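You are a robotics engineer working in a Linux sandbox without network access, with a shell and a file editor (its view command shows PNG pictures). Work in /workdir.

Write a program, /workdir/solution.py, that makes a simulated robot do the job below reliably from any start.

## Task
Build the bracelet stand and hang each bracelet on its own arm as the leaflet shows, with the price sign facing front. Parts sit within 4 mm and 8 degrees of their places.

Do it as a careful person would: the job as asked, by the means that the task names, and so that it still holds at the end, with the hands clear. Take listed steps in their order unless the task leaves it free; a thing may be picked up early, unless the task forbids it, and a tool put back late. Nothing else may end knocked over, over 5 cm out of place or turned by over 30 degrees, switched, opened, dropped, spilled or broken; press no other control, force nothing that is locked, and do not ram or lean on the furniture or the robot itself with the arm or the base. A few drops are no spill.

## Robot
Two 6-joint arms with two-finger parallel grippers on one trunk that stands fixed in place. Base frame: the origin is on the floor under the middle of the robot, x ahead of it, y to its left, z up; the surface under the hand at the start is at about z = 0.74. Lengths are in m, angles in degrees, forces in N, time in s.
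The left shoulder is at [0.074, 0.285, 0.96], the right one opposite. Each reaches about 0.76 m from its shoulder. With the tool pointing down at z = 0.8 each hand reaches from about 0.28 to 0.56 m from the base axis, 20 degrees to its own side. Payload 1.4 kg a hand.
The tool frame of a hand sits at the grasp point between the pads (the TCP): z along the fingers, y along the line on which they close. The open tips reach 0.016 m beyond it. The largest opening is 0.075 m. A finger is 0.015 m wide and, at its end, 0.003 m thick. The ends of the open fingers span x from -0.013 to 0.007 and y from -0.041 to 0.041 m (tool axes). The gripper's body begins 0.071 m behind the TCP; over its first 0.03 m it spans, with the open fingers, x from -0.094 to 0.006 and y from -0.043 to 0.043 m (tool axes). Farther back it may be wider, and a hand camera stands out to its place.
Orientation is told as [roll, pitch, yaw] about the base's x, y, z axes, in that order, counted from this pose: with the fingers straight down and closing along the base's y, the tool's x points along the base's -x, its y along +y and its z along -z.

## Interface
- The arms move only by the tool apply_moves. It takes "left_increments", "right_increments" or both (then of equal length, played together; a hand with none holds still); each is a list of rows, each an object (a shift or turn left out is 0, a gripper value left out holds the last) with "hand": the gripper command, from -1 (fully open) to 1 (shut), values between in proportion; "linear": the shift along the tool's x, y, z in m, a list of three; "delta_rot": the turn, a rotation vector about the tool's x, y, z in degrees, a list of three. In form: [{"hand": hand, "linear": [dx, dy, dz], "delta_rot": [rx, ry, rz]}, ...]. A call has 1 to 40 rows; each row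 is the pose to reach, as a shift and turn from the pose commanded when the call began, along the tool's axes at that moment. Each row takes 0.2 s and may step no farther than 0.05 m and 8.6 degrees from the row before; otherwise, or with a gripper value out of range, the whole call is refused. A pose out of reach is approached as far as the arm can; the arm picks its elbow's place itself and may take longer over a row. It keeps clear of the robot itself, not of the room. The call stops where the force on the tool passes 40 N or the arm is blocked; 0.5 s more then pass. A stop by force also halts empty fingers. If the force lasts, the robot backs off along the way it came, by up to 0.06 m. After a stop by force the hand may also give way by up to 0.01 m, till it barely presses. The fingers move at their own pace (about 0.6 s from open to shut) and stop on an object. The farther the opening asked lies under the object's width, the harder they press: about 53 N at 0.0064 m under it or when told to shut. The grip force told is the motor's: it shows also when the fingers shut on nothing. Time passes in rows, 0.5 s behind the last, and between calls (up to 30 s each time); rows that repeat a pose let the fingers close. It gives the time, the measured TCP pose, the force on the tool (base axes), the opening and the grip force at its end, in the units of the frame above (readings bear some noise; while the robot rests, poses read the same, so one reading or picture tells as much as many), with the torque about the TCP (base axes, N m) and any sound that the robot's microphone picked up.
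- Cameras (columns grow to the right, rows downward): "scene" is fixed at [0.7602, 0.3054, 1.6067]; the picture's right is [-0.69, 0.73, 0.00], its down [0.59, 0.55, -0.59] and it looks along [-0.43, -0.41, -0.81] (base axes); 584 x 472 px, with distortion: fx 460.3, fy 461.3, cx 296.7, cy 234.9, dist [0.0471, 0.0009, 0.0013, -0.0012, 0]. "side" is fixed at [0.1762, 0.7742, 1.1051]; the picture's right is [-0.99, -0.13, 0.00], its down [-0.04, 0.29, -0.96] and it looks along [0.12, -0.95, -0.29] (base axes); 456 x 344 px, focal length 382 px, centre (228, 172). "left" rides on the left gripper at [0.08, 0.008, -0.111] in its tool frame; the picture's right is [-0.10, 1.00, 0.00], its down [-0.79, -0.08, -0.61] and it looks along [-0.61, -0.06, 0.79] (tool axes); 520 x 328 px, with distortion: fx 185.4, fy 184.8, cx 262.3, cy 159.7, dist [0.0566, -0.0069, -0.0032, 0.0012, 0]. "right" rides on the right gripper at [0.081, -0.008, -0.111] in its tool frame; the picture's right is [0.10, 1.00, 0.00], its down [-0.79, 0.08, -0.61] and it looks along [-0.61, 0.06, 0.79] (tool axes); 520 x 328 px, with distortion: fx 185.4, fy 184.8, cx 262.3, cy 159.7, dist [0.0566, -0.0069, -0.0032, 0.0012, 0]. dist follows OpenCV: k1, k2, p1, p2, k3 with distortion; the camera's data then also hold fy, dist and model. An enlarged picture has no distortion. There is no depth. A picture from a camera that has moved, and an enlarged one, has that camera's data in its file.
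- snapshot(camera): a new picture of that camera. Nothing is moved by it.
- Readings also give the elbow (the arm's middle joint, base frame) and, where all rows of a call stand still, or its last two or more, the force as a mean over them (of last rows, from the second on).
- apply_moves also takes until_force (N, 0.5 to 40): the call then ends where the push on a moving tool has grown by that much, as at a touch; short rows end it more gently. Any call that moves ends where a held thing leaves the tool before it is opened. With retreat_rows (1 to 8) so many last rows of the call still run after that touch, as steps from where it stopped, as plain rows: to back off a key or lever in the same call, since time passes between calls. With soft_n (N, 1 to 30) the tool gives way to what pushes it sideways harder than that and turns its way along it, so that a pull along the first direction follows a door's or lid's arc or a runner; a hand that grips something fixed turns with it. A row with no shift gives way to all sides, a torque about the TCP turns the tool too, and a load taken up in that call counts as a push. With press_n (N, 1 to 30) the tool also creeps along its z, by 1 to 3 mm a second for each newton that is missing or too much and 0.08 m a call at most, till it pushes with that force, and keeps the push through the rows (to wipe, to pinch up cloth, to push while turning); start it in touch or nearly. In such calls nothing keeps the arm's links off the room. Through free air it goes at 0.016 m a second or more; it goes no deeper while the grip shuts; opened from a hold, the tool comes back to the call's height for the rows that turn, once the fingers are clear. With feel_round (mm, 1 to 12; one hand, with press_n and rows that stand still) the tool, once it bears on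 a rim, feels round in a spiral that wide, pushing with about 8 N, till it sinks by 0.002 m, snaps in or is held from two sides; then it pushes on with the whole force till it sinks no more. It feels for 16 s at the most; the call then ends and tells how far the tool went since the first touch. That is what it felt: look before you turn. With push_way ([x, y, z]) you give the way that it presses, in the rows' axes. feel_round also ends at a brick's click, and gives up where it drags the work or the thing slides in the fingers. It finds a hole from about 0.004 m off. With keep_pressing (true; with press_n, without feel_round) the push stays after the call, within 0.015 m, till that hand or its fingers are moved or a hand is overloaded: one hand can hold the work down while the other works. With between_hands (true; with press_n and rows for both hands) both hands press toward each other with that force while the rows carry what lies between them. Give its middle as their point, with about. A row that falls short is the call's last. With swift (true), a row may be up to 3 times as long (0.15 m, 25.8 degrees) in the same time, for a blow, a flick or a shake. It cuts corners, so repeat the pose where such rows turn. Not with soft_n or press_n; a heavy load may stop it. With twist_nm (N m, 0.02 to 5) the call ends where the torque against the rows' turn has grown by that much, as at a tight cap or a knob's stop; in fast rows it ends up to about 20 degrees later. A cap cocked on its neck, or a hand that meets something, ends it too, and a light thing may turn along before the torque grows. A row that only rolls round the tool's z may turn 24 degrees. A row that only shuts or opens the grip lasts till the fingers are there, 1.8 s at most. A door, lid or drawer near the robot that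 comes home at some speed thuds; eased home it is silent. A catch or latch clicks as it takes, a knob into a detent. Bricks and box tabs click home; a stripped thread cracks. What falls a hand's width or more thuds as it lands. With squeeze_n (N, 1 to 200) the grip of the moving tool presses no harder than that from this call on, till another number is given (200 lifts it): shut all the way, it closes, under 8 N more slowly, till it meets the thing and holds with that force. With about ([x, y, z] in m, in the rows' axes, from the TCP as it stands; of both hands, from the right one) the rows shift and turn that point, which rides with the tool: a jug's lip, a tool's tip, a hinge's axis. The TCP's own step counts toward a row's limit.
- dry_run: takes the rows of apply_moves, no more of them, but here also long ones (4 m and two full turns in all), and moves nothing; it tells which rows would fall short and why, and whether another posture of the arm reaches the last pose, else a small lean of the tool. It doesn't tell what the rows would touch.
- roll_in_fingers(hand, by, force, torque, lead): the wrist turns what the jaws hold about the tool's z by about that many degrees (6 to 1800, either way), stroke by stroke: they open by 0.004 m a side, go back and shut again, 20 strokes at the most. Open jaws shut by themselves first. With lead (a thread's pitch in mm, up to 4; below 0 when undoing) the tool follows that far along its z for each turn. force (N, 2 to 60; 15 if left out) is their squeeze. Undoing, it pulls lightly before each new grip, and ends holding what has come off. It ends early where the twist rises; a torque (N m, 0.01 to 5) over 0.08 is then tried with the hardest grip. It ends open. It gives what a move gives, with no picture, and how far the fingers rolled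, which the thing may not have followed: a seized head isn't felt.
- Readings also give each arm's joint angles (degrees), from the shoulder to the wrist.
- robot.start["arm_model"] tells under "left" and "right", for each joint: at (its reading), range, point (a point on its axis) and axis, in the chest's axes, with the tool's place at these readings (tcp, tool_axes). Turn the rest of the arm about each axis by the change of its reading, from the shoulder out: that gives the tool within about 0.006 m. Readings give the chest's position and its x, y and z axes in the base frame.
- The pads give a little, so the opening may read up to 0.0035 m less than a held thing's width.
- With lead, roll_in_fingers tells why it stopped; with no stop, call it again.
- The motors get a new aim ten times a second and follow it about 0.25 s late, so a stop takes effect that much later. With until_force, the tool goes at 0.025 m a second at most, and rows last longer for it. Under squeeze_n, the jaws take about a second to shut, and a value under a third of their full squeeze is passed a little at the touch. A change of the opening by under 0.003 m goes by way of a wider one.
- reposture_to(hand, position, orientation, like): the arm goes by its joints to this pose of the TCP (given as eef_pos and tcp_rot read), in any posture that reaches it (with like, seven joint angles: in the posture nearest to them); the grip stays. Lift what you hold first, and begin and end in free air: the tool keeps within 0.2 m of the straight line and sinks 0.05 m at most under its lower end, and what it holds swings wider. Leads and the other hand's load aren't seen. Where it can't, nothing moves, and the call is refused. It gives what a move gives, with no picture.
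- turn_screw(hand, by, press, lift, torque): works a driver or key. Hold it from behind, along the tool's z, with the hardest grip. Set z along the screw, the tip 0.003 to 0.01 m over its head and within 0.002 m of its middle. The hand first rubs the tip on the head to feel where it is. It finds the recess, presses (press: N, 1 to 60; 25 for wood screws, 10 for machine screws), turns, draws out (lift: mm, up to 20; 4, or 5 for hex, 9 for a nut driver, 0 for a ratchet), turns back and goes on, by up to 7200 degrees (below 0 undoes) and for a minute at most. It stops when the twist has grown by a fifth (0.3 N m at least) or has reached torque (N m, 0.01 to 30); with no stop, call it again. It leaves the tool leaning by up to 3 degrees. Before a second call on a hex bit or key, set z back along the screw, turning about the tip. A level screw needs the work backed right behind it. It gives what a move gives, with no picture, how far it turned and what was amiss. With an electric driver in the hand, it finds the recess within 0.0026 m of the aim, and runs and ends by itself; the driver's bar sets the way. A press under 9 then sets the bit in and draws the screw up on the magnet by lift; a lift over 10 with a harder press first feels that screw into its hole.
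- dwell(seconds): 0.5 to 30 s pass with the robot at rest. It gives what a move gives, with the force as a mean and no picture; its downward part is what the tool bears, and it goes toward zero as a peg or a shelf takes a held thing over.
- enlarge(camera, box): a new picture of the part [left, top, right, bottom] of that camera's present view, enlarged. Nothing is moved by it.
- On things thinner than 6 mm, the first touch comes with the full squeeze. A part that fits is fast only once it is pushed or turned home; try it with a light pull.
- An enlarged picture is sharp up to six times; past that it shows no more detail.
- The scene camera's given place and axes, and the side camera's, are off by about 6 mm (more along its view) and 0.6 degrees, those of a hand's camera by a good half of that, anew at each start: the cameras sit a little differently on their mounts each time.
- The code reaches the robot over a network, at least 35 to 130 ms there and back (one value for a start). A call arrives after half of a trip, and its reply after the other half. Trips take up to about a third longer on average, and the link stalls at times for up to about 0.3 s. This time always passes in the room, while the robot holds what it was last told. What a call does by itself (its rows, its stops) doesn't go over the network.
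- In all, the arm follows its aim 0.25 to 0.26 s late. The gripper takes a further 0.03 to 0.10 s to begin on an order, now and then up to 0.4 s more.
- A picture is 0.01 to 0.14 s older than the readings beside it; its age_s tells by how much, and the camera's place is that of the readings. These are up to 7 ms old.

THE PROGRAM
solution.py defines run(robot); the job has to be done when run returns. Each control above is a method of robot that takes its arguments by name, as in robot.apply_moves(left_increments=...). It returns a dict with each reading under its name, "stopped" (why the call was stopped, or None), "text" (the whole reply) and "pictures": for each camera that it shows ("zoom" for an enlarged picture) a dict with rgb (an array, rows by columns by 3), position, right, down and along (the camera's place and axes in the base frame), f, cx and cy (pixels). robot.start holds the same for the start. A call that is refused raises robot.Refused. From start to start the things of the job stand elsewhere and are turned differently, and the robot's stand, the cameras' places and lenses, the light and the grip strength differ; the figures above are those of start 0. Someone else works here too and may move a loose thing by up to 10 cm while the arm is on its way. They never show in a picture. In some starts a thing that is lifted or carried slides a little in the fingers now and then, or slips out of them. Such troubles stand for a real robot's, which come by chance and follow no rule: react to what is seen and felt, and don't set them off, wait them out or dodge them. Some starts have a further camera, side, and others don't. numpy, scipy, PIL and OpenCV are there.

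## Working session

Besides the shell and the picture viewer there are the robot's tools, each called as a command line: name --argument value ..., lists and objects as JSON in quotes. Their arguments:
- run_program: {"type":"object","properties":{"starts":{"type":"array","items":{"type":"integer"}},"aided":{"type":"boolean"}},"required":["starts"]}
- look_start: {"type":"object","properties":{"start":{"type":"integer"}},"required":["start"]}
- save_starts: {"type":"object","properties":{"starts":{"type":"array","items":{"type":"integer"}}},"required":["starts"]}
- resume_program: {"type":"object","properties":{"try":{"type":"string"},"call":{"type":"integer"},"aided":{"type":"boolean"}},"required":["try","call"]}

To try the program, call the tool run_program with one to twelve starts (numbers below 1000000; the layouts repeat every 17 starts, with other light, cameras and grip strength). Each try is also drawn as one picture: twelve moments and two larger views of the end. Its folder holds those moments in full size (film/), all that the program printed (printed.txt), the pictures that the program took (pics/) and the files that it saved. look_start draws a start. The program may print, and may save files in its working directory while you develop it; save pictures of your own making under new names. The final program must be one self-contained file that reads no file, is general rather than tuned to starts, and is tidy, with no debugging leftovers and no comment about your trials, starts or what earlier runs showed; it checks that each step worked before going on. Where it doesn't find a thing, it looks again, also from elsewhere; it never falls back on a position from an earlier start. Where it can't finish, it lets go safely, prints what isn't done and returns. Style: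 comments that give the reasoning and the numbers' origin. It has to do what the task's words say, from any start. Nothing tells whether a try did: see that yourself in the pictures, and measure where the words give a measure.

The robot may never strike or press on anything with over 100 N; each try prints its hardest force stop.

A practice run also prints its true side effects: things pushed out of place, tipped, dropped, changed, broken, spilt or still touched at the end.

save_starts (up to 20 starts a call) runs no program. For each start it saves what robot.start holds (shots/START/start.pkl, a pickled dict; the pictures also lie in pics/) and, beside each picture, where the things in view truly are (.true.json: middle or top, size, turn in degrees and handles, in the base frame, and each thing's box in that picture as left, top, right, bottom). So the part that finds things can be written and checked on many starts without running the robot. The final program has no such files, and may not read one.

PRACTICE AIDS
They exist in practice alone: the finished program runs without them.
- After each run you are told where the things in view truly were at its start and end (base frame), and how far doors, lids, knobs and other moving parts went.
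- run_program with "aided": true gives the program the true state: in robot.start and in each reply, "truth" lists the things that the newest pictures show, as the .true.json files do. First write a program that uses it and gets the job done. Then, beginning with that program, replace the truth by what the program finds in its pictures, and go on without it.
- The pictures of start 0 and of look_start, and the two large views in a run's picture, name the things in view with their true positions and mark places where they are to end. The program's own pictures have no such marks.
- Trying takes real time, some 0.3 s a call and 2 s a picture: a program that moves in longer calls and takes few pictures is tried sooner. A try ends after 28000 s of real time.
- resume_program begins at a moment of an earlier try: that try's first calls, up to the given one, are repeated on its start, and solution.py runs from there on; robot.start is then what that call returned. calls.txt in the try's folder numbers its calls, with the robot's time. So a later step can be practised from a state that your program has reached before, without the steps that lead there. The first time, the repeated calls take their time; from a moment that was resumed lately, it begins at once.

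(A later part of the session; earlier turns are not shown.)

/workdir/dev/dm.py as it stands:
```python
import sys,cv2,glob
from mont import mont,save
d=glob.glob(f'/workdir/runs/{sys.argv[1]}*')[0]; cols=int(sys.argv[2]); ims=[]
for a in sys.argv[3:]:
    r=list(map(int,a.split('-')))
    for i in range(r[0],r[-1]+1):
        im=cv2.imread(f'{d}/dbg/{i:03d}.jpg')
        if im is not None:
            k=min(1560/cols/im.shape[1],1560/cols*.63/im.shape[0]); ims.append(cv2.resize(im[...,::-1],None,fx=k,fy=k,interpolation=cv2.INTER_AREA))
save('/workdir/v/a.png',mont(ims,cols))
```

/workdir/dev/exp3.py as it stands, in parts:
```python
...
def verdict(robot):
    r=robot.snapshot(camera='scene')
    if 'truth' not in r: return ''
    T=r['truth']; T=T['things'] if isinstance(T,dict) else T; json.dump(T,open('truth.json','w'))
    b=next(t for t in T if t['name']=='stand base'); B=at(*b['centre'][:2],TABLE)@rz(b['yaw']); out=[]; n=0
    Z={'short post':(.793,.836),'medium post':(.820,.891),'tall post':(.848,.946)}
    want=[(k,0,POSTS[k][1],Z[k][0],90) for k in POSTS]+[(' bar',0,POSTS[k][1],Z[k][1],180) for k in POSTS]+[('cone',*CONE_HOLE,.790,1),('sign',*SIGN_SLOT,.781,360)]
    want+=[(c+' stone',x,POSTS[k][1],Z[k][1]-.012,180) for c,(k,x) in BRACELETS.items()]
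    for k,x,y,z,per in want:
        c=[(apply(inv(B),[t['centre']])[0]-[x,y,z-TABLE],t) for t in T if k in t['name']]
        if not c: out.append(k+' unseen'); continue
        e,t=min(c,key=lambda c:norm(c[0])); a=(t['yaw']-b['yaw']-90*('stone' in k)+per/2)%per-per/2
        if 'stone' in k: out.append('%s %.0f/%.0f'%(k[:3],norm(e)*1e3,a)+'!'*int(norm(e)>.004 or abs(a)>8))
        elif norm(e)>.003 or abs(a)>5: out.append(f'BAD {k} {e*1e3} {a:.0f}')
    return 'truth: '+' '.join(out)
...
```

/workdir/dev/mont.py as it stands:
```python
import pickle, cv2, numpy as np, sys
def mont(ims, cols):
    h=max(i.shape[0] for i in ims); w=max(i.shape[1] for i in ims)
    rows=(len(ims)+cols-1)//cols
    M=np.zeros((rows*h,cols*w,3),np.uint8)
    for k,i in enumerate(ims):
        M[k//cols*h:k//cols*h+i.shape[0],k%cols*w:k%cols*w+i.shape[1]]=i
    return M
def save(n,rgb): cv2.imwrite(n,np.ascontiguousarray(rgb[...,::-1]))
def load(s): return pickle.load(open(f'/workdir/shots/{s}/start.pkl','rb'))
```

View /workdir/runs/031_start41/film.png

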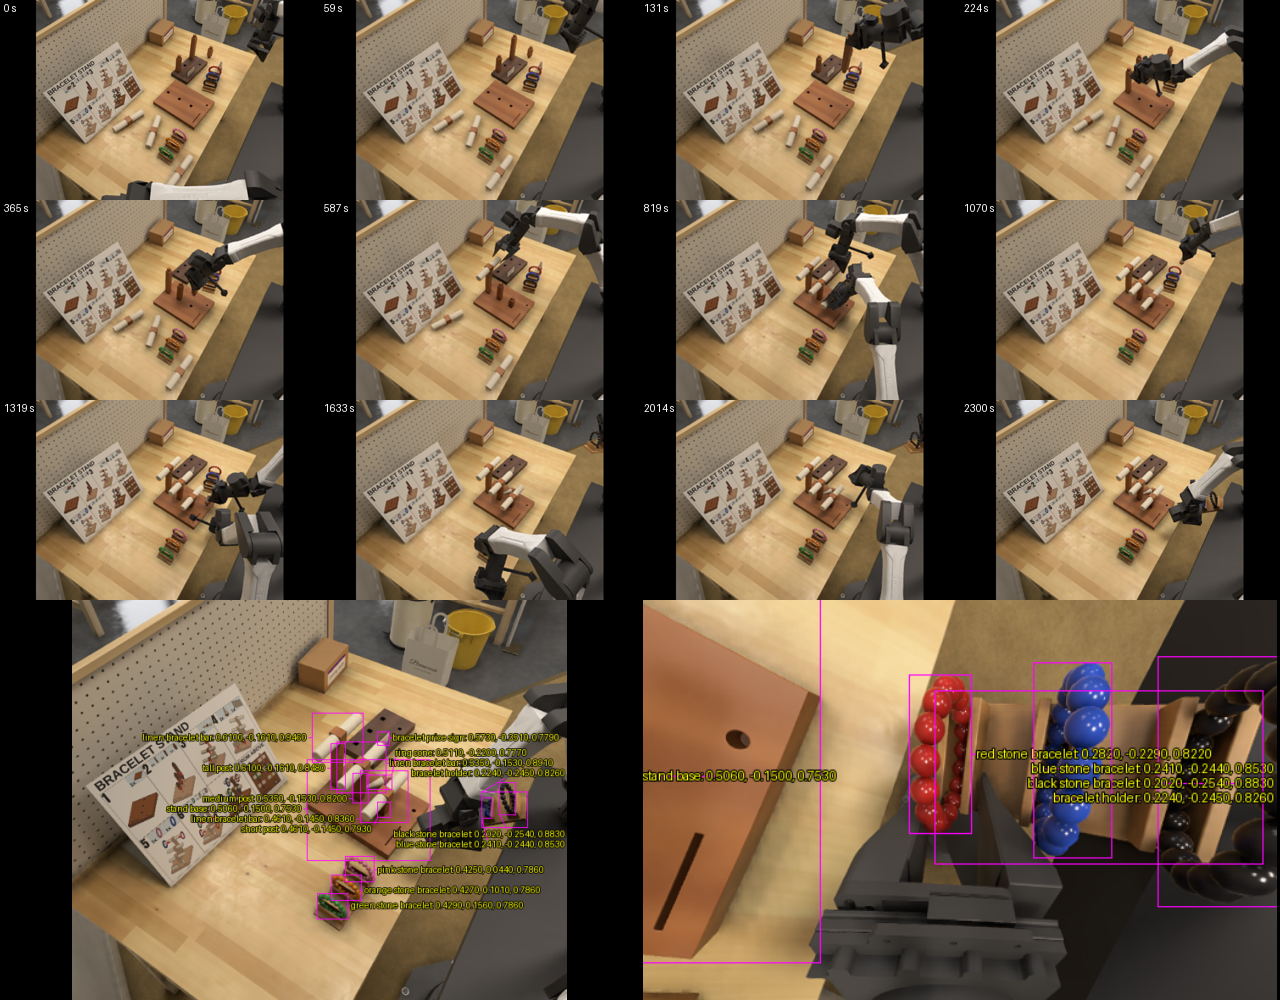

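```bash
cd /workdir && sed -i "s/-b\['yaw'\]-90\*('stone' in k)+per/-b['yaw']+per/" dev/exp3.py && awk '/checkpoint 3[0-9][0-9]/{f=1} f' runs/031_start41/log.txt | cut -c1-170 | sed -n 40,200p
```

```text
  p107 c365 scene f3130 bar True 1.00/1.00/53 moved 0.1/0.0; short post None 0.00/0.00/0 moved 0.5/0.1 +3/3
go_and_see c365 t825 cpu34 right bar short post
  p108 c367 right f191  +5/5
  p109 c368 right f887 bar True 0.88/0.80/466 moved 0.6/0.2; short post True 0.99/0.96/114 moved 0.5/1.4 +3/3
   doubt 0.99
   offset [-1.   0.5  1. ]
  slide c370 miss [-0.3  0.1  0.7] 0.3 deg Fz -0 w 44.8 
  p110 c371 left f259 bar True 0.99/0.95/159 moved 2.6/1.0 +4/4
DONE bar 37 [-0.1  0.  -0.4  0.2 -0.   0.5]
checkpoint 371 t 837.6
pick c371 t838 cpu36 right cost 1.3 at [24.3  0.  37.2] cone
  p111 c375 right f191 cone True 1.00/1.00/54 moved 0.9/0.3 +2/2
  p112 c377 right f365 cone True 0.93/0.85/123 moved 1.2/0.5 +2/2
  slide c378 miss [-8.  -2.5  7.2] 1.1 deg Fz -0 w 36.5 
  p113 c379 right f328 cone True 0.98/0.95/124 moved 1.0/2.1 +2/2
  slide c380 miss [-7.7 -6.4  7.1] 2.2 deg Fz -0 w 36.5 
  slide c383 miss [-4.8 -0.2 11.1] 1.6 deg Fz -0 w 36.5 
Trying again: the cone is not between the fingers
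RECOVER 383 the cone is not between the fingers
checkpoint 383 t 871.9
   seek cone 0.92 [ 457.1 -500.   740. ] True
checkpoint 410 t 948.5
pick c410 t948 cpu39 right cost 1.3 at [25.4 -0.  38. ] cone
  p114 c412 right f191 cone True 0.98/0.95/50 moved 1.4/0.2 +2/2
  p115 c414 right f348 cone True 0.96/0.92/120 moved 1.8/0.7 +2/2
  slide c415 miss [-7.3 -5.6  8.1] 1.9 deg Fz -1 w 35.8 
  p116 c416 right f315 cone True 0.97/0.93/116 moved 0.2/0.8 +2/2
  slide c417 miss [-7.2 -5.1  8.9] 1.6 deg Fz 0 w 35.8 
  slide c420 miss [-7.5 -1.4  7.5] 2.0 deg Fz 0 w 35.4 
Trying again: the cone is not between the fingers
RECOVER 420 the cone is not between the fingers
checkpoint 420 t 972.5
   seek cone 0.90 [ 457.4 -500.9  740. ] True
checkpoint 447 t 1047.3
pick c447 t1047 cpu42 right cost 1.3 at [19.4  0.  40.5] cone
  p117 c449 right f191 cone True 1.00/1.00/51 moved 1.6/0.2 +2/2
  p118 c451 right f356 cone True 0.95/0.91/118 moved 1.0/0.6 +2/2
  slide c452 miss [-6.3 -3.7  7.5] 1.2 deg Fz -1 w 35.7 
  p119 c453 right f323 cone True 0.97/0.94/118 moved 0.4/0.7 +2/2
  slide c454 miss [-6.9 -3.4  7.5] 1.3 deg Fz 0 w 35.7 
  slide c456 miss [-2.3 -0.5 10.1] 1.3 deg Fz -1 w 17.4 kg 0.10
  p120 c457 right f304 cone True 0.99/0.98/95 moved 2.4/2.9 +1/1
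plug c457 t1070 cpu42 right cost 0.0 at [16.3  2.3 50.6] cone
  p121 c460 right f303 cone True 0.97/0.94/100 moved 0.6/0.3 +3/3
  p122 c461 right f191 base True 0.98/0.94/167 moved 0.1/0.0; cone True 0.97/0.95/64 moved 0.3/0.1 +2/2
  p123 c463 right f753 cone True 0.91/0.87/186 moved 0.3/0.9; base True 0.95/0.84/214 moved 0.6/0.2 +2/2
  p124 c464 scene f3110 cone True 1.00/1.00/99 moved 0.3/0.3; base True 0.92/0.89/243 moved 0.1/0.1 +2/2
   doubt 0.32
   offset [ 1.5 -3.  25.2]
    nudge [   0.   89.   19. -300.    0.    0.] [  -2.    1.  198. -263.   -4.    6.]
    nudge [   0.  103. -208.    0.    0.    0.] [  8.   0. -83.   2.  11.   3.]
    nudge [   0.  102. -125.    0.    0.    0.] [  1.  47. -76. -16.  -8.  -6.]
    nudge [  0.   0. -46.   0.   0.   0.] [ -5. -10. -11.  11.   5.   3.]
    nudge [  0.   0. -36.   0.   0.   0.] [-7. -8. -0. -4. -5.  1.]
    nudge [  0.   0. -36.   0.   0.   0.] [  1.  -8. -21.  -3.  -1.  -5.]
    nudge [  0.  72. -14.   0.   0.   0.] [  3.  61. -14.  19.  10.   5.]
  p125 c472 right f705 cone True 0.95/0.91/171 moved 0.1/0.2; base True 0.93/0.86/214 moved 0.7/0.2 +2/2
   doubt 0.33
   offset [-3.2  6.4 24.9]
    nudge [ 0.  0. -6.  0.  0.  0.] [ -1.  -2. -43. -11. -11.  -2.]
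    nudge [ 0.  0. 37.  0.  0.  0.] [ -5.  -3. 198.  -5.   3.   0.]
    nudge [   0.    0. -161.    0.    0.    0.] [   2.  -19. -171.   13.    3.   -1.]
    nudge [ 0.  0. 11.  0.  0.  0.] [ -1. -12.  56.  41.   2.   5.]
    nudge [  0.  63. -76.   0.   0.   0.] [  1.  40. -64.   2.  -4.  -3.]
    nudge [  0.   0. -13.   0.   0.   0.] [ -1.   2. -38.  -4.   5.   1.]
    nudge [ 0.  0. 24.  0.  0.  0.] [ -8.  -5. 102.   4. -11.  -8.]
    nudge [  0.   0. -77.   0.   0.   0.] [  0.   7. -86.   8.   9.   6.]
   lowered [ 0.6  0.3 11.3]
  slide c482 miss [-1.5  0.5  1.4] 0.7 deg Fz 0 w 17.4 kg 0.10
   wiggled [-0.4 -1.9 11.7]
  slide c483 miss [-5.2 -0.6  1.1] 0.8 deg Fz 1 w 17.4 kg 0.10
   wiggled [ 1.3 -4.3 11.9]
  slide c484 miss [-4.7  0.1  0.9] 1.0 deg Fz 0 w 17.4 kg 0.10
   wiggled [-0.3 -1.2 11.7]
  slide c485 miss [-6.  -0.1  1. ] 1.2 deg Fz 1 w 17.4 kg 0.10
   wiggled [ 0.2 -1.8 11.7]
  slide c486 miss [-6.9 -1.8  1.1] 1.1 deg Fz 2 w 17.4 kg 0.10
   wiggled [ 1.9 -1.6 11.7]
  slide c487 miss [-7.2 -1.6  1.3] 1.5 deg Fz 2 w 17.3 kg 0.10
   wiggled [ 0.3 -1.  12. ]
  slide c488 miss [-5.4 -3.1  1.3] 1.4 deg Fz -1 w 17.3 kg 0.10
   wiggled [ 1.4  1.  12.2]
  slide c489 miss [ 3.1 -2.3  6.5] 1.0 deg Fz 1 w 17.3 kg 0.10
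  p126 c490 right f302 cone True 0.82/0.77/96 moved 1.1/0.7 +3/3
  p127 c491 right f716 cone True 0.72/0.54/170 moved 3.2/2.9; base True 0.94/0.83/216 moved 0.8/0.2 +1/2
  p128 c492 scene f3110 cone True 0.80/0.65/99 moved 0.5/0.6; base True 0.88/0.78/250 moved 0.6/0.1 +2/2
   doubt 0.35
   offset [ 3.6  0.2 31.2]
    nudge [   54.   -60.   579. -1060.     0.     0.] [  36. -138.  573. -926.   -3.   10.]
    nudge [  22.   77.    0. -133.    0.    0.] [ 12.  52.  17. -41. -12.  -1.]
    nudge [  9.   0. -71.   0.   0.   0.] [ -2.  -0. -92.  -1.   3.  -2.]
    nudge [ 9.  0. 13.  0.  0.  0.] [ -5.   1.  73.  17. -11.   4.]
    nudge [  9.   0. -64.   0.   0.   0.] [ -0.  -4. -62.  -7.   4.  -5.]
  p129 c498 right f682 cone True 0.79/0.65/147 moved 0.3/0.3; base True 0.92/0.84/224 moved 1.4/0.2 +1/2
  p130 c499 scene f3144 cone True 0.98/0.94/102 moved 2.0/4.7; base True 0.90/0.88/232 moved 0.2/0.0 +2/2
go_and_see c499 t1178 cpu44 left cone base
  p131 c502 left f191  +4/4
  p132 c503 left f932 cone True 0.98/0.95/164 moved 0.4/0.4; base True 0.96/0.78/370 moved 0.4/0.3 +2/2
   doubt 0.45
   offset [-3.7  4.8 26.6]
    nudge [ 107. -145.  618. -958.  202.    0.] [ 101. -246.  663. -904.  190.    2.]
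    nudge [ -0. 115. -85.   0.   0.   0.] [  3.  70. -17.  -1.  -3.  -2.]
    nudge [ -0.   0. -68.   0.   0.   0.] [  6. -13. -68.  17.  -4.  -1.]
   lowered [-0.1 -1.  11.2]
  slide c508 miss [-3.8  1.1  1.2] 0.8 deg Fz 0 w 17.3 kg 0.10
   wiggled [-0.6 -4.2 11.3]
  slide c509 miss [-3.2  1.4  1.1] 1.2 deg Fz 1 w 17.3 kg 0.10
   wiggled [-0.5 -0.9 11.4]
  slide c510 miss [-3.4  1.   1.1] 1.0 deg Fz 1 w 17.3 kg 0.10
   wiggled [ 0.3 -0.6 11.5]
  slide c511 miss [-4.  -0.5  0.8] 0.9 deg Fz 1 w 17.3 kg 0.10
   wiggled [ 1.7 -0.8 11.3]
  slide c512 miss [-2.8 -0.3  0.5] 1.0 deg Fz -0 w 17.3 kg 0.10
   wiggled [ 0.1  0.7 10.7]
  slide c513 miss [-3.2 -0.7  1.6] 0.7 deg Fz 1 w 17.1 kg 0.10
   wiggled [ 0.5 -0.3 11.4]
  slide c514 miss [-6.1 -1.3  1.3] 1.2 deg Fz 2 w 17.1 kg 0.10
   wiggled [ 1.1 -3.1 11.7]
  slide c515 miss [-1.3  2.4  3.9] 1.2 deg Fz 1 w 17.1 kg 0.10
  p133 c516 right f284 cone True 0.97/0.92/91 moved 0.5/0.5 +3/3
  p134 c517 right f716 cone True 0.88/0.78/164 moved 0.7/0.7; base True 0.93/0.83/219 moved 0.8/0.2 +2/2
  p135 c518 left f924 cone True 0.96/0.93/160 moved 0.8/0.3; base True 0.97/0.87/372 moved 0.6/0.3 +2/2
   doubt 0.30
   offset [-2.5 -1.9 28.2]
    nudge [ -58.  114.  243. -673.    0.    0.] [ -45.   37.  265. -545.  -10.   -4.]
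    nudge [ -13.   77.  -21. -128.    0.    0.] [ -7.   6.   1. -72.  -7.  -3.]
    nudge [-17.  86. -58.   0.   0.   0.] [  4.  31. -14.   6.   8.   8.]
    nudge [-17.   0. -45.   0.   0.   0.] [-30.  -9. -39. -10. -21.  -4.]
  p136 c523 right f682 cone True 0.91/0.81/139 moved 0.1/0.1; base True 0.94/0.87/218 moved 1.9/0.2 +2/2
   doubt 0.33
   offset [-2.1  8.7 27.3]
    nudge [30. 56. -0.  0.  0.  0.] [63.  3.  1. 19.  7.  7.]
    nudge [-15.  57.  -8.   0.   0.   0.] [-16.  23. -18.  -2.  13.   4.]
    nudge [-18.   0.   9.   0.   0.   0.] [-28.  -2.  38.   9. -30. -12.]
    nudge [  0.   0. -33.   0.   0.   0.] [  7.  -5. -27.  13.   6.   9.]
    nudge [  0.   0. -15.   0.   0.   0.] [  5.   0. -36.  14.  -2.  -0.]
    nudge [ 0.  0. 83. -0.  0.  0.] [-5. -3. 77.  9. -5. -2.]
   lowered [ 1.6 -2.2 12.3]
  slide c531 miss [0.2 2.5 1.4] 0.9 deg Fz 1 w 17.1 kg 0.11
   wiggled [-2.1  0.2 12.4]
  slide c532 miss [-1.8  0.9  1.3] 0.8 deg Fz 1 w 17.1 kg 0.11
   wiggled [ 1.3 -1.6 12.3]
  slide c533 miss [-3.   0.5  1.2] 0.7 deg Fz 1 w 17.1 kg 0.11
   wiggled [ 1.2 -1.5 12.2]
  slide c534 miss [-2.5  0.3  1.2] 0.7 deg Fz 1 w 17.0 kg 0.11
   wiggled [ 0.7  0.2 12.2]
  slide c535 miss [-2.6 -1.   1.2] 0.6 deg Fz 1 w 17.0 kg 0.11
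   wiggled [ 1.8  0.3 12.2]
  slide c536 miss [-1.5 -0.4  1.4] 0.6 deg Fz 1 w 17.0 kg 0.11
   wiggled [ 0.1  1.2 12.4]
  slide c537 miss [-1.  -1.8  1.7] 0.7 deg Fz 2 w 16.8 kg 0.11
   wiggled [ 1.6  1.2 12.6]
  slide c538 miss [ 1.  -1.8  4.1] 0.4 deg Fz 1 w 16.8 kg 0.11
  p137 c539 right f284 cone True 0.77/0.71/93 moved 1.1/0.8 +3/3
  p138 c540 right f721 cone True 0.66/0.54/160 moved 0.1/1.2; base True 0.97/0.91/221 moved 0.7/0.2 +1/2
  p139 c541 left f915 cone True 0.96/0.92/169 moved 7.0/10.4; base True 0.98/0.91/375 moved 1.5/0.2 +0/2
  p140 c542 right f721 cone True 0.85/0.80/172 moved 1.2/0.4; base True 0.95/0.87/220 moved 0.6/0.1 +2/2
go_and_see c542 t1308 cpu46 left cone base
  p141 c544 left f191  +4/4
  p142 c545 left f894 cone True 0.92/0.84/275 moved 0.4/0.5; base True 0.92/0.76/304 moved 1.0/0.4 +2/2
   doubt 0.30
```

```bash
cd /workdir && awk '/p142 c545/{f=1} f' runs/031_start41/log.txt | grep -v nudge | cut -c1-200 | sed -n 1,120p; cat src/e_moving.py
```

```text
  p142 c545 left f894 cone True 0.92/0.84/275 moved 0.4/0.5; base True 0.92/0.76/304 moved 1.0/0.4 +2/2
   doubt 0.30
   offset [ 2.1 -8.2 28.2]
  p143 c553 right f696 cone True 0.93/0.88/89 moved 0.1/0.3; base True 0.96/0.91/271 moved 1.9/0.2 +2/2
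  p144 c554 left f894 cone True 0.94/0.89/277 moved 3.2/4.6; base True 0.93/0.81/267 moved 0.2/0.1 +0/2
  p145 c555 right f696 cone True 0.99/0.98/90 moved 0.2/0.3; base True 0.94/0.88/267 moved 0.2/0.1 +2/2
  p146 c556 scene f3110 cone True 0.99/0.98/107 moved 0.2/0.1; base True 0.90/0.78/172 moved 0.3/0.1 +2/2
   doubt 0.28
   offset [-0.4  2.6 25.4]
   lowered [-6.2 -0.6 12.7]
  slide c567 miss [-2.   0.9  1.3] 0.7 deg Fz -1 w 16.5 kg 0.12
   wiggled [-0.9 -1.1 12.3]
  slide c568 miss [-1.7  1.1  0.9] 0.7 deg Fz -2 w 16.5 kg 0.12
   wiggled [-0.8  0.7 11.9]
  slide c569 miss [-1.9  1.1 -1.1] 0.8 deg Fz -2 w 16.3 kg 0.12
   wiggled [-0.4  0.7  9.8]
  >> 570 apply_moves ['stopped in row 16 (right hand): the held thing left the tool; the commanded pose is now the measured one']
Trying again: right arm: stopped in row 16 (right hand): the held thing left the tool; the commanded pose is now the measured one
RECOVER 570 right arm: stopped in row 16 (right hand): the held thing left the tool; the commanded pose is now the measured one
checkpoint 570 t 1372.7
   seek cone 0.62 [ 474.5 -364.5  740. ] False
go_and_see c596 t1457 cpu50 right cone
  p147 c598 right f191  +4/4
   seek cone 0.73 [ 476.1 -368.2  740. ] True
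checkpoint 598 t 1465.4
pick c598 t1465 cpu53 right cost 4.8 at [22.3 -0.  38.9] cone
  p148 c600 right f191 cone True 0.79/0.72/28 moved 6.1/0.2 +5/5
  p149 c602 right f319 cone False 0.00/0.00/0 moved 0.7/0.2 +5/5
  p150 c603 scene f3141 cone True 0.77/0.72/26 moved 6.5/0.5 +4/5
  slide c604 miss [ -4.2  -4.8 -14.2] 1.3 deg Fz -0 w 36.0 
  p151 c605 right f302 cone False 0.00/0.00/0 moved 1.3/0.2 +4/4
go_and_see c605 t1486 cpu57 left cone
  p152 c608 left f191  +5/5
  p153 c609 left f714 cone True 0.86/0.77/44 moved 11.7/1.6 +4/4
  slide c612 miss [ -4.3  -2.2 -12.2] 1.4 deg Fz 0 w 36.0 
  slide c614 miss [-5.6  0.7 -8.3] 1.3 deg Fz -1 w 24.2 kg 0.10
  p154 c615 right f259 cone True 0.69/0.62/36 moved 1.2/1.1 +1/4
plug c615 t1514 cpu58 right cost 2.3 at [11.   0.1 30.9] cone
  p155 c618 right f252 cone False 0.00/0.00/0 moved 0.0/0.0 +1/3
go_and_see c618 t1530 cpu60 left cone
  p156 c621 left f191  +2/4
  p157 c622 left f431 cone False 0.00/0.00/0 moved 0.2/0.0 +1/3
Trying again: the cone is not in its place
RECOVER 624 the cone is not in its place
checkpoint 624 t 1552.4
   seek blue 0.08 [ 451.9 -372.   786. ] True
   seek black 0.69 [ 404.7 -727.1  786. ] False
   seek red 0.06 [ 462.4 -425.8  786.2] True
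   seek cone 0.00 [ 207.5 -501.7 1022.8] True
go_and_see c638 t1596 cpu63 left blue
  p158 c641 left f191  +0/1
   seek blue 0.23 [ 451.9 -372.   786. ] True
go_and_see c641 t1609 cpu64 left blue
  p159 c643 left f191  +0/1
   seek blue 0.25 [ 451.9 -372.   786. ] True
go_and_see c643 t1614 cpu64 left blue
  p160 c645 left f191  +0/1
   seek blue 0.23 [ 451.9 -372.   786. ] True
go_and_see c645 t1619 cpu65 left blue
  p161 c647 left f191  +0/1
   seek blue 0.24 [ 451.9 -372.   786. ] True
go_and_see c647 t1624 cpu66 left black
go_and_see c647 t1624 cpu67 left black
  p162 c649 left f191  
   seek black 0.63 [ 404.6 -726.   785.9] True
go_and_see c649 t1633 cpu68 left red
  p163 c652 left f191  +1/2
   seek red 0.23 [ 462.4 -425.8  786.2] True
go_and_see c652 t1648 cpu69 left red
  p164 c654 left f191  +1/2
   seek red 0.28 [ 462.4 -425.8  786.2] True
go_and_see c654 t1657 cpu70 left red
  p165 c656 left f191  +1/2
   seek red 0.27 [ 462.4 -425.8  786.2] True
go_and_see c656 t1662 cpu71 left red
  p166 c658 left f191  +1/2
   seek red 0.28 [ 462.4 -425.8  786.2] True
go_and_see c658 t1668 cpu73 left cone
  p167 c660 left f191  
   seek cone 0.68 [ 184.8 -475.7 1031.4] False
go_and_see c660 t1675 cpu75 left cone
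  p168 c662 left f191  
   seek cone 0.57 [ 184.3 -475.4 1031.1] True
checkpoint 662 t 1683.0
take_over c662 t1683 cpu78 left cost 1.6 at [43.7  0.  37.1] cone
  p169 c667 right f302 cone True 0.61/0.56/121 moved 0.9/1.4 
  p170 c670 left f191 cone False 0.00/0.00/0 moved 0.0/0.0 
  p171 c671 left f410 cone False 0.00/0.00/0 moved 0.0/0.0 
  p172 c672 right f299 cone True 0.63/0.59/119 moved 0.4/0.2 
  p173 c674 left f330 cone False 0.00/0.00/0 moved 0.0/0.0 
  p174 c675 right f298 cone True 0.62/0.58/120 moved 0.7/0.0 
  slide c676 miss [ 0.2 -0.3 -1.6] 0.3 deg Fz -1 w 31.7 
  p175 c677 left f288 cone False 0.00/0.00/0 moved 0.0/0.0 
  p176 c678 right f298 cone True 0.62/0.55/119 moved 0.4/0.1 
  slide c679 miss [ 0.1  2.4 -5.3] 1.2 deg Fz -1 w 31.7 
  slide c682 miss [ 0.7 -0.3 -0.4] 0.3 deg Fz -0 w 31.0 
Trying again: the cone is not between the fingers
RECOVER 682 the cone is not between the fingers
checkpoint 682 t 1738.3
   seek blue 0.07 [ 451.9 -372.   786. ] True
   seek red 0.08 [ 462.4 -425.8  786.2] True
   seek cone 0.11 [ 178.7 -473.7  986.9] False
go_and_see c698 t1792 cpu83 left blue
  p177 c701 left f191  +0/1
   seek blue 0.24 [ 451.9 -372.   786. ] True
go_and_see c701 t1804 cpu83 left blue
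  p178 c704 left f191  +0/1
   seek blue 0.30 [ 451.9 -372.   786. ] True
go_and_see c704 t1817 cpu84 left blue
  p179 c706 left f191  +0/1
   seek blue 0.31 [ 451.9 -372.   786. ] True
go_and_see c706 t1823 cpu85 left blue
  p180 c708 left f191  +0/1
   seek blue 0.25 [ 451.9 -372.   786. ] True
go_and_see c708 t1830 cpu86 left red
  p181 c710 left f191  +1/2
   seek red 0.38 [ 462.4 -425.8  786.2] True
go_and_see c710 t1838 cpu87 left red
  p182 c712 left f191  +1/2
   seek red 0.29 [ 462.4 -425.8  786.2] True


# --------------------------------------------------------------------------------------------- moving

class Balls:
    """Part of an arm as an obstacle for the other."""

    def __init__(self, centres, radii):
        self.centres, self.radii, self.middle = centres, radii, centres.mean(0)
        self.radius = (norm(centres - self.middle, axis=1) + radii).max()

    def distance(self, points):
        return (cdist(points, self.centres) - self.radii).min(1)

    def hides(self, points, eye, grow):
        return behind_balls(points, eye, self.centres, self.radii + grow)


class Friction:
    """The band of leads (aim minus reading, degrees) in which an arm's joints stand still.

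    Its middle and half width follow the gravity moment on each joint; the factors were fitted to some
    hundred small moves. A Kalman filter learns this arm's departures from them and the load's weight.
    """
    MASSES = {1: (0.9, [0, 0, 0.2]), 2: (0.8, [0.18, 0, 0.05]), 6: (1.0, [-0.044, 0, -0.11])}
    SAG = np.array([0, 0.33, 0.41, 0.2, 0, 0])
    HALF, PER_MOMENT = np.array([0.57, 0.26, 0.55, 0.8, 0.76, 0.8]), np.array([0, 1.72, 1.12, 3, 3, 0])
    # N m for each degree of lead.
    STIFFNESS = np.array([1.4, 1.4, 1.4, 0.17, 0.17, 0.17])

    def __init__(self, arm):
        self.arm, self.trim, self.P = arm, np.zeros(13), np.diag([0.08] * 6 + [0.12] * 6 + [0.0]) ** 2

    def load(self, weight):
        self.trim[12], self.P[12], self.P[:, 12] = weight, 0, 0
        self.P[12, 12] = (0.3 * weight) ** 2

    def lead(self, q, way):
        """The lead under which the joints move this way (0 for rest), and how it depends on the trim."""
        frames, J, held = links(self.arm.side, q), jacobian(self.arm.side, q), self.arm.held

        def moments(T, point):
            return J.T @ np.r_[UP, np.cross(apply(T, [point])[0], UP)]

        gravity = sum(mass * moments(frames[k], point) * (np.arange(6) <= k) for k, (mass, point) in self.MASSES.items())
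        load = moments(frames[6] @ held.local, held.shape.middle) if held else np.zeros(6)
        H = np.c_[np.eye(6), np.diag(way), load / self.STIFFNESS]
        return self.SAG * gravity + way * (self.HALF + self.PER_MOMENT * abs(gravity)) + H @ self.trim, H

    def learn(self, q, way, lead, travel):
        """Takes in the leads that a free move ended with."""
        self.P[:12, :12] += np.eye(12) * (0.015 ** 2 + min(0.002 * norm(travel), 0.06) ** 2)
        expected, H = self.lead(q, way)
        # Each command is carried out with some 0.5 mm and 0.13 degrees of noise.
        spill = np.linalg.pinv(adjoint(inv(forward(self.arm.side, q))) @ jacobian(self.arm.side, q), 0.005) * 57.3
        used = way != 0
        H, miss = H[used], (lead - expected)[used]
        S = H @ self.P @ H.T + (spill @ spread(0.0005, 0.13) @ spill.T + 0.07 ** 2 * np.eye(6))[used][:, used]
        if used.any() and miss @ np.linalg.solve(S, miss) < 30:
            gain = np.linalg.solve(S, H @ self.P).T
            self.trim, self.P = self.trim + gain @ miss, self.P - gain @ H @ self.P


class Hand(Arm):
    """An arm under command. All poses and joint angles given to it are true ones, not readings."""
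    # How far the hand moves for each degree of a joint, roughly.
    LEVER = np.radians([0.5, 0.5, 0.45, 0.27, 0.2, 0.12])

    def __init__(self, world, name, reading):
        super().__init__(world, name, reading)
        self.command, self.friction, self.width = self.read_pose(reading), Friction(self), 0

    @property
    def other(self):
        return next(arm for arm in self.world.arms if arm is not self)

    def load(self, part):
        self.held = part
        self.friction.load(part.shape.weight if part else 0)

    def grips(self):
        """Empty fingers shut to nothing; the thinnest part, the sign, keeps them over 1 mm apart."""
        return self.opening > 0.0007

    def play(self, poses, grip=None, rehearse=False):
        """Commands these poses, a row each, with more rows where a step is over the robot's limits."""
        steps = [self.command]
        for pose in poses:
            last, twist = steps[-1], to_twist(inv(steps[-1]) @ pose)
            n = int(max(norm(twist[:3]) / 0.048, np.degrees(norm(twist[3:])) / 8.3)) + 1
            steps += [last @ from_twist(twist * i / n) for i in range(1, n + 1)]
        for first in range(1, len(steps), 40):
            twists = [to_twist(inv(self.command) @ pose) for pose in steps[first:first + 40]]
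            rows = [{"linear": t[:3].tolist(), "delta_rot": np.degrees(t[3:]).tolist()} for t in twists]
            if grip is not None:
                rows[0]["hand"] = float(np.clip(1 - 2 * grip / FULL_OPEN, -1, 1))
            arguments = {self.name + "_increments": rows}
            if rehearse and "short by" in self.world.call("dry_run", **arguments)["text"]:
                raise Trouble(f"the {self.name} arm would meet the robot's body")
            reply = self.world.call("apply_moves", **arguments)
            self.command = self.command @ from_twist(twists[-1])
            fault = reply["stopped"] or next((key for key in reply if "out of reach" in key), None)
            if fault:
                self.resume()
                raise Trouble(f"{self.name} arm: {fault}")

    def resume(self):
        """After a stop the command is known no more; it is near where the arm has come to rest."""
        self.command = forward(self.side, self.q + self.friction.lead(self.q, np.zeros(6))[0])
        self.friction.P[:6, :6] += np.diag(Friction.HALF / 2) ** 2

    def grip(self, opening):
        self.play([self.command] * 2, opening)

    def drive(self, path, push=None, grip=None):
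        """Takes the joints through path, a row each, with their friction and backlash made up for.

        A move into touch has push: for each row the wrench (base axes, about the origin) to be exerted.
        """
        path = np.vstack([self.angles, path])
        # Each row aims ahead the way that its joint will go next. A joint with nowhere to go is let be.
        ways = np.zeros(path.shape)
        for k in range(len(path)):
            ahead = np.vstack([path[k + 1:] - path[k], np.zeros(6)])
            moves = abs(ahead) > 0.04
            ways[k] = np.where(moves.any(0), np.sign(ahead[moves.argmax(0), range(6)]), ways[k - 1] * (k > 0))
        readings = path - self.bias - self.wander + np.where(ways, self.BACKLASH * ways, self.slack)
        aims = readings + [self.friction.lead(q, way)[0] for q, way in zip(readings, ways)]
        if push is not None:
            aims[1:] += [jacobian(self.side, q).T @ w / Friction.STIFFNESS for q, w in zip(path[1:], push)]
        start = self.q
        # The joints get time to take up the slack and to arrive; then the lead is taken off, lest they creep.
        rest = readings[-1] + self.friction.lead(readings[-1], np.zeros(6))[0]
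        easing = np.linspace(aims[-1], rest, 2 if push is None else 2 + int(norm(push[-1][:3]) / 4))
        # Near its own body the robot is asked first, since a move that it cuts short loses the command.
        near = arm_room(arm_balls(self.side, aims, self.opening), [(SHAPES["trunk"], EYE)], 0).min() < 0.02
        self.play(forward(self.side, np.vstack([aims[0], aims, aims[-1], easing])), grip, near or headroom(aims).min() < 0)
        moved = (ways[-1] != 0) & ((ways[-1] * (self.q - start) > 0.1) | (np.ptp(readings, axis=0) > 1))
        self.slack = np.where(moved, self.BACKLASH * ways[-1], self.slack)
        self.pose = forward(self.side, self.angles)
        if push is None:
            self.friction.learn(self.q, ways[-1], aims[-1] - self.q, self.q - start)

    def reach(self, poses):
        q = inverse(self.side, poses)
        if (headroom(q) < -2).any():
            raise Trouble(f"{self.name} arm: pose out of reach")
        return q

    def slide(self, *poses, step=0.004, press=None, point=UP):
        """Moves straight from pose to pose. In touch, a point of the load presses down with so many N."""
        path = self.reach(np.vstack([line(a, b, step) for a, b in zip((self.pose,) + poses, poses)]))
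        if press is None:
            return self.drive(path)
        # The force builds up by 2 N a row.
        path = np.vstack([path] + [path[-1]] * int(press / 2))
        self.drive(path, np.outer(np.minimum(2 + 2 * np.arange(len(path)), press), np.r_[-UP, np.cross(UP, point)]))

    def withdraw(self, pose):
        """Slides toward a pose for as far as the joints allow."""
        poses = line(self.pose, pose, 0.003)
        poses = poses[np.minimum.accumulate(headroom(inverse(self.side, poses))) > -1.9]
        if len(poses):
            self.slide(poses[-1])

    def dip(self, q, tip):
        """The joint steps that lower a point of the tool's frame by a metre with the shoulder alone."""
        frames = links(self.side, q)
        return np.array([0, np.degrees(1 / apply(inv(frames[0] @ at(0.02)) @ frames[6], [tip])[0, 0]), 0, 0, 0, 0])

    def poised(self, goal, tip, height, askew):
        """The posture from which the shoulder alone, lowering tip by height, puts it where a goal pose has it.

        Wrist joints that are right within askew degrees are left as they stand.
        """
        q = self.reach(goal)
        q[3:] = np.where(abs(q - self.angles) > askew, q, self.angles)[3:]
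        for _ in range(2):
            J, point = jacobian(self.side, q)[:, :3], apply(forward(self.side, q), [tip])[0]
            q[:3] += np.degrees(np.linalg.solve(J[:3] + np.cross(J[3:].T, point).T, apply(goal, [tip])[0] - point))
        return q - height * self.dip(q, tip)

    def line_up(self, posture, askew):
        """Nudges the joints to the angles that posture() gives; tells how many degrees the farthest went.

        A move of all joints ends 1 to 2 mm off, but a joint that is let be stays put. So each is nudged
        only while it reads wrong; 0.06 degrees of yaw or elbow are some 0.4 mm. A nudge has about that
        much noise itself, so the demand is eased as they go on.
        """
        start, extra = self.q, np.zeros(6)
        for count in range(12):
            step, before = posture() - self.angles, self.q
            off = abs(step) > np.array([0.06, 0.45, 0.06, askew, askew, askew]) * (1 + count / 10)
            if not off.any():
                break
            self.drive([self.angles + off * (step + np.sign(step) * extra)])
            extra = np.where(off & (abs(self.q - before) < 0.02), extra + 0.04, 0)
            print("    nudge", (step * off * 100).round(), ((self.q - before) * 100).round())
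        return abs(self.q - start).max()

    def lower(self, tip, by):
        path = self.angles + np.linspace(0, by, 2 + int(abs(by) / 0.002))[1:, None] * self.dip(self.angles, tip)
        self.drive(path, 0 * path)

    def obstacles(self, *without):
        """Everything that this arm must not touch. The other arm's links are given 15 mm more."""
        centres = self.other.balls()
        groups = (slice(0, 5), slice(5, PALM.start), PALM, FINGERS)
        return ([(SHAPES["trunk"], EYE)]
                + [(b.shape, b.pose) for b in self.world.bodies if b not in without and b is not self.held]
                + [(Balls(centres[g], RADII[g] + more), EYE) for g, more in zip(groups, (0.015, 0.015, 0.006, 0))])

    def room(self, q, obstacles, opening=None, loaded=True):
        """The least gap that the arm and its load keep in each of these postures."""
        points, radii = arm_balls(self.side, q, self.opening if opening is None else opening), RADII
        room = arm_room(points, obstacles)
        if loaded and self.held:
            balls = self.held.shape.balls
            load = apply(forward(self.side, q) @ self.held.local, balls[:, :3])
            own = norm(load[:, :, None] - points[:, None, :PALM.start - 4], axis=3) - radii[:PALM.start - 4]
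            room = np.minimum(np.minimum(room, clearance(load, balls[:, 3], obstacles)), own.min((1, 2)) - 0.015)
        return room

    def between(self, a, b, step=0.008):
        return np.linspace(a, b, int(norm((b - a) * self.LEVER) / step) + 2)

    def route(self, goal, obstacles, opening, margin):
        """Corners of a way to the goal that keeps a margin, or near its ends what these allow; else None."""
        ends = np.array([self.angles, goal])
        hands, spare = forward(self.side, ends), self.room(ends, obstacles, opening) - 0.001

        def free(a, b):
            q = self.between(a, b)
            distance, angle = gap(forward(self.side, q)[:, None], hands)
            need = np.minimum(spare + 12 * margin * (distance + angle / 600), margin).min(1)
            return all((self.room(q[k], obstacles, opening) >= need[k]).all() for k in (slice(0, None, 5), slice(None)))

        def onward(branch):
            pose = forward(self.side, branch[-1])
            size = choice([0.03, 0.08, 0.16])
            shift = size * (RANDOM.normal(0, 0.45, 3) + [0, 0, uniform()] - uniform() * pose[:3, 2])
            q = inverse(self.side, at(*shift) @ pose)
            return q + uniform() ** 2 * 3 * size * (ends.mean(0) - q + RANDOM.normal(0, 25, 6))

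        if free(*ends):
            return list(ends)
        # Two trees grow from the ends, mostly upward and backward, till a straight way joins them.
        trees = [[[ends[0]]], [[ends[1]]]]
        for i in range(500):
            mine, theirs = trees[i % 2], trees[1 - i % 2]
            branch = mine[RANDOM.integers(len(mine))]
            q = onward(branch)
            if headroom(q) > 0 and free(branch[-1], q):
                mine.append(branch + [q])
                nearest = min(theirs, key=lambda b: norm((b[-1] - q) * self.LEVER) * uniform(1, 2))
                if free(q, nearest[-1]):
                    corners = (mine[-1] + nearest[::-1])[::1 - 2 * (i % 2)]
                    way = [0]
                    while way[-1] < len(corners) - 1:
                        way.append(next(k for k in range(len(corners) - 1, way[-1], -1)
                                        if k == way[-1] + 1 or free(corners[way[-1]], corners[k])))
                    return [corners[k] for k in way]
        return None

    def travel(self, pose, grip=None, without=(), short=0.0):
        """Goes to a pose, or to so far short of it, round all obstacles: the nearer they are, the more slowly."""
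        goal, obstacles = self.reach(pose), self.obstacles(*without)
        opening = self.opening if grip is None else grip
        corners = self.route(goal, obstacles, opening, 0.022) or self.route(goal, obstacles, opening, 0.008)
        if corners is None:
            raise Trouble(f"{self.name} arm: no free way")
        q = np.vstack([self.between(a, b, 0.003)[1:] for a, b in zip(corners, corners[1:])])
        q = q[:1 + np.flatnonzero(np.r_[True, gap(forward(self.side, q[1:]), pose)[0] >= short])[-1]]
        steps = norm(np.diff(np.vstack([corners[0], q]), axis=0) * self.LEVER, axis=1)
        gone = np.cumsum(steps)
        pace = np.clip(1.5 * self.room(q, obstacles, opening) - 0.005, 0.005, 0.025 if self.held else 0.04)
        pace = np.minimum(pace, 0.004 + 0.5 * np.minimum(gone, gone[-1] - gone))
        pace = (pace + 0.4 * abs(gone[:, None] - gone)).min(1)
        rows = np.cumsum(steps / pace)
        marks = np.linspace(0, rows[-1], int(rows[-1]) + 2)[1:]
        self.drive(np.array([np.interp(marks, rows, column) for column in q.T]).T, grip=grip)

    def back_off(self):
        """Leaves a tight place the way that is safe there: a part is lifted, other things are let go of."""
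        if self.held and not self.grips():
            self.held.put(Body.NOWHERE, spread(0, 0))
            self.load(None)
        if not self.held and self.grips() and self.grip_force > 10:
            self.grip(self.opening + 0.014)
        if self.room(self.angles[None], self.obstacles())[0] < 0.004 and not (self.held and self.held.kind in BRACELETS):
            with suppress(Trouble):
                self.withdraw(at(z=0.03) @ self.pose if self.held else self.pose @ at(z=-0.03))

    def park(self):
        pose = tool(0.2, 0.5 * self.side, 1.05, 50 * self.side, 15)
        if gap(self.pose, pose)[0] > 0.04:
            self.travel(pose)
```

```bash
cd /workdir && python dev/dm.py 031_start41 4 111-126
```

```text
(no output)
```

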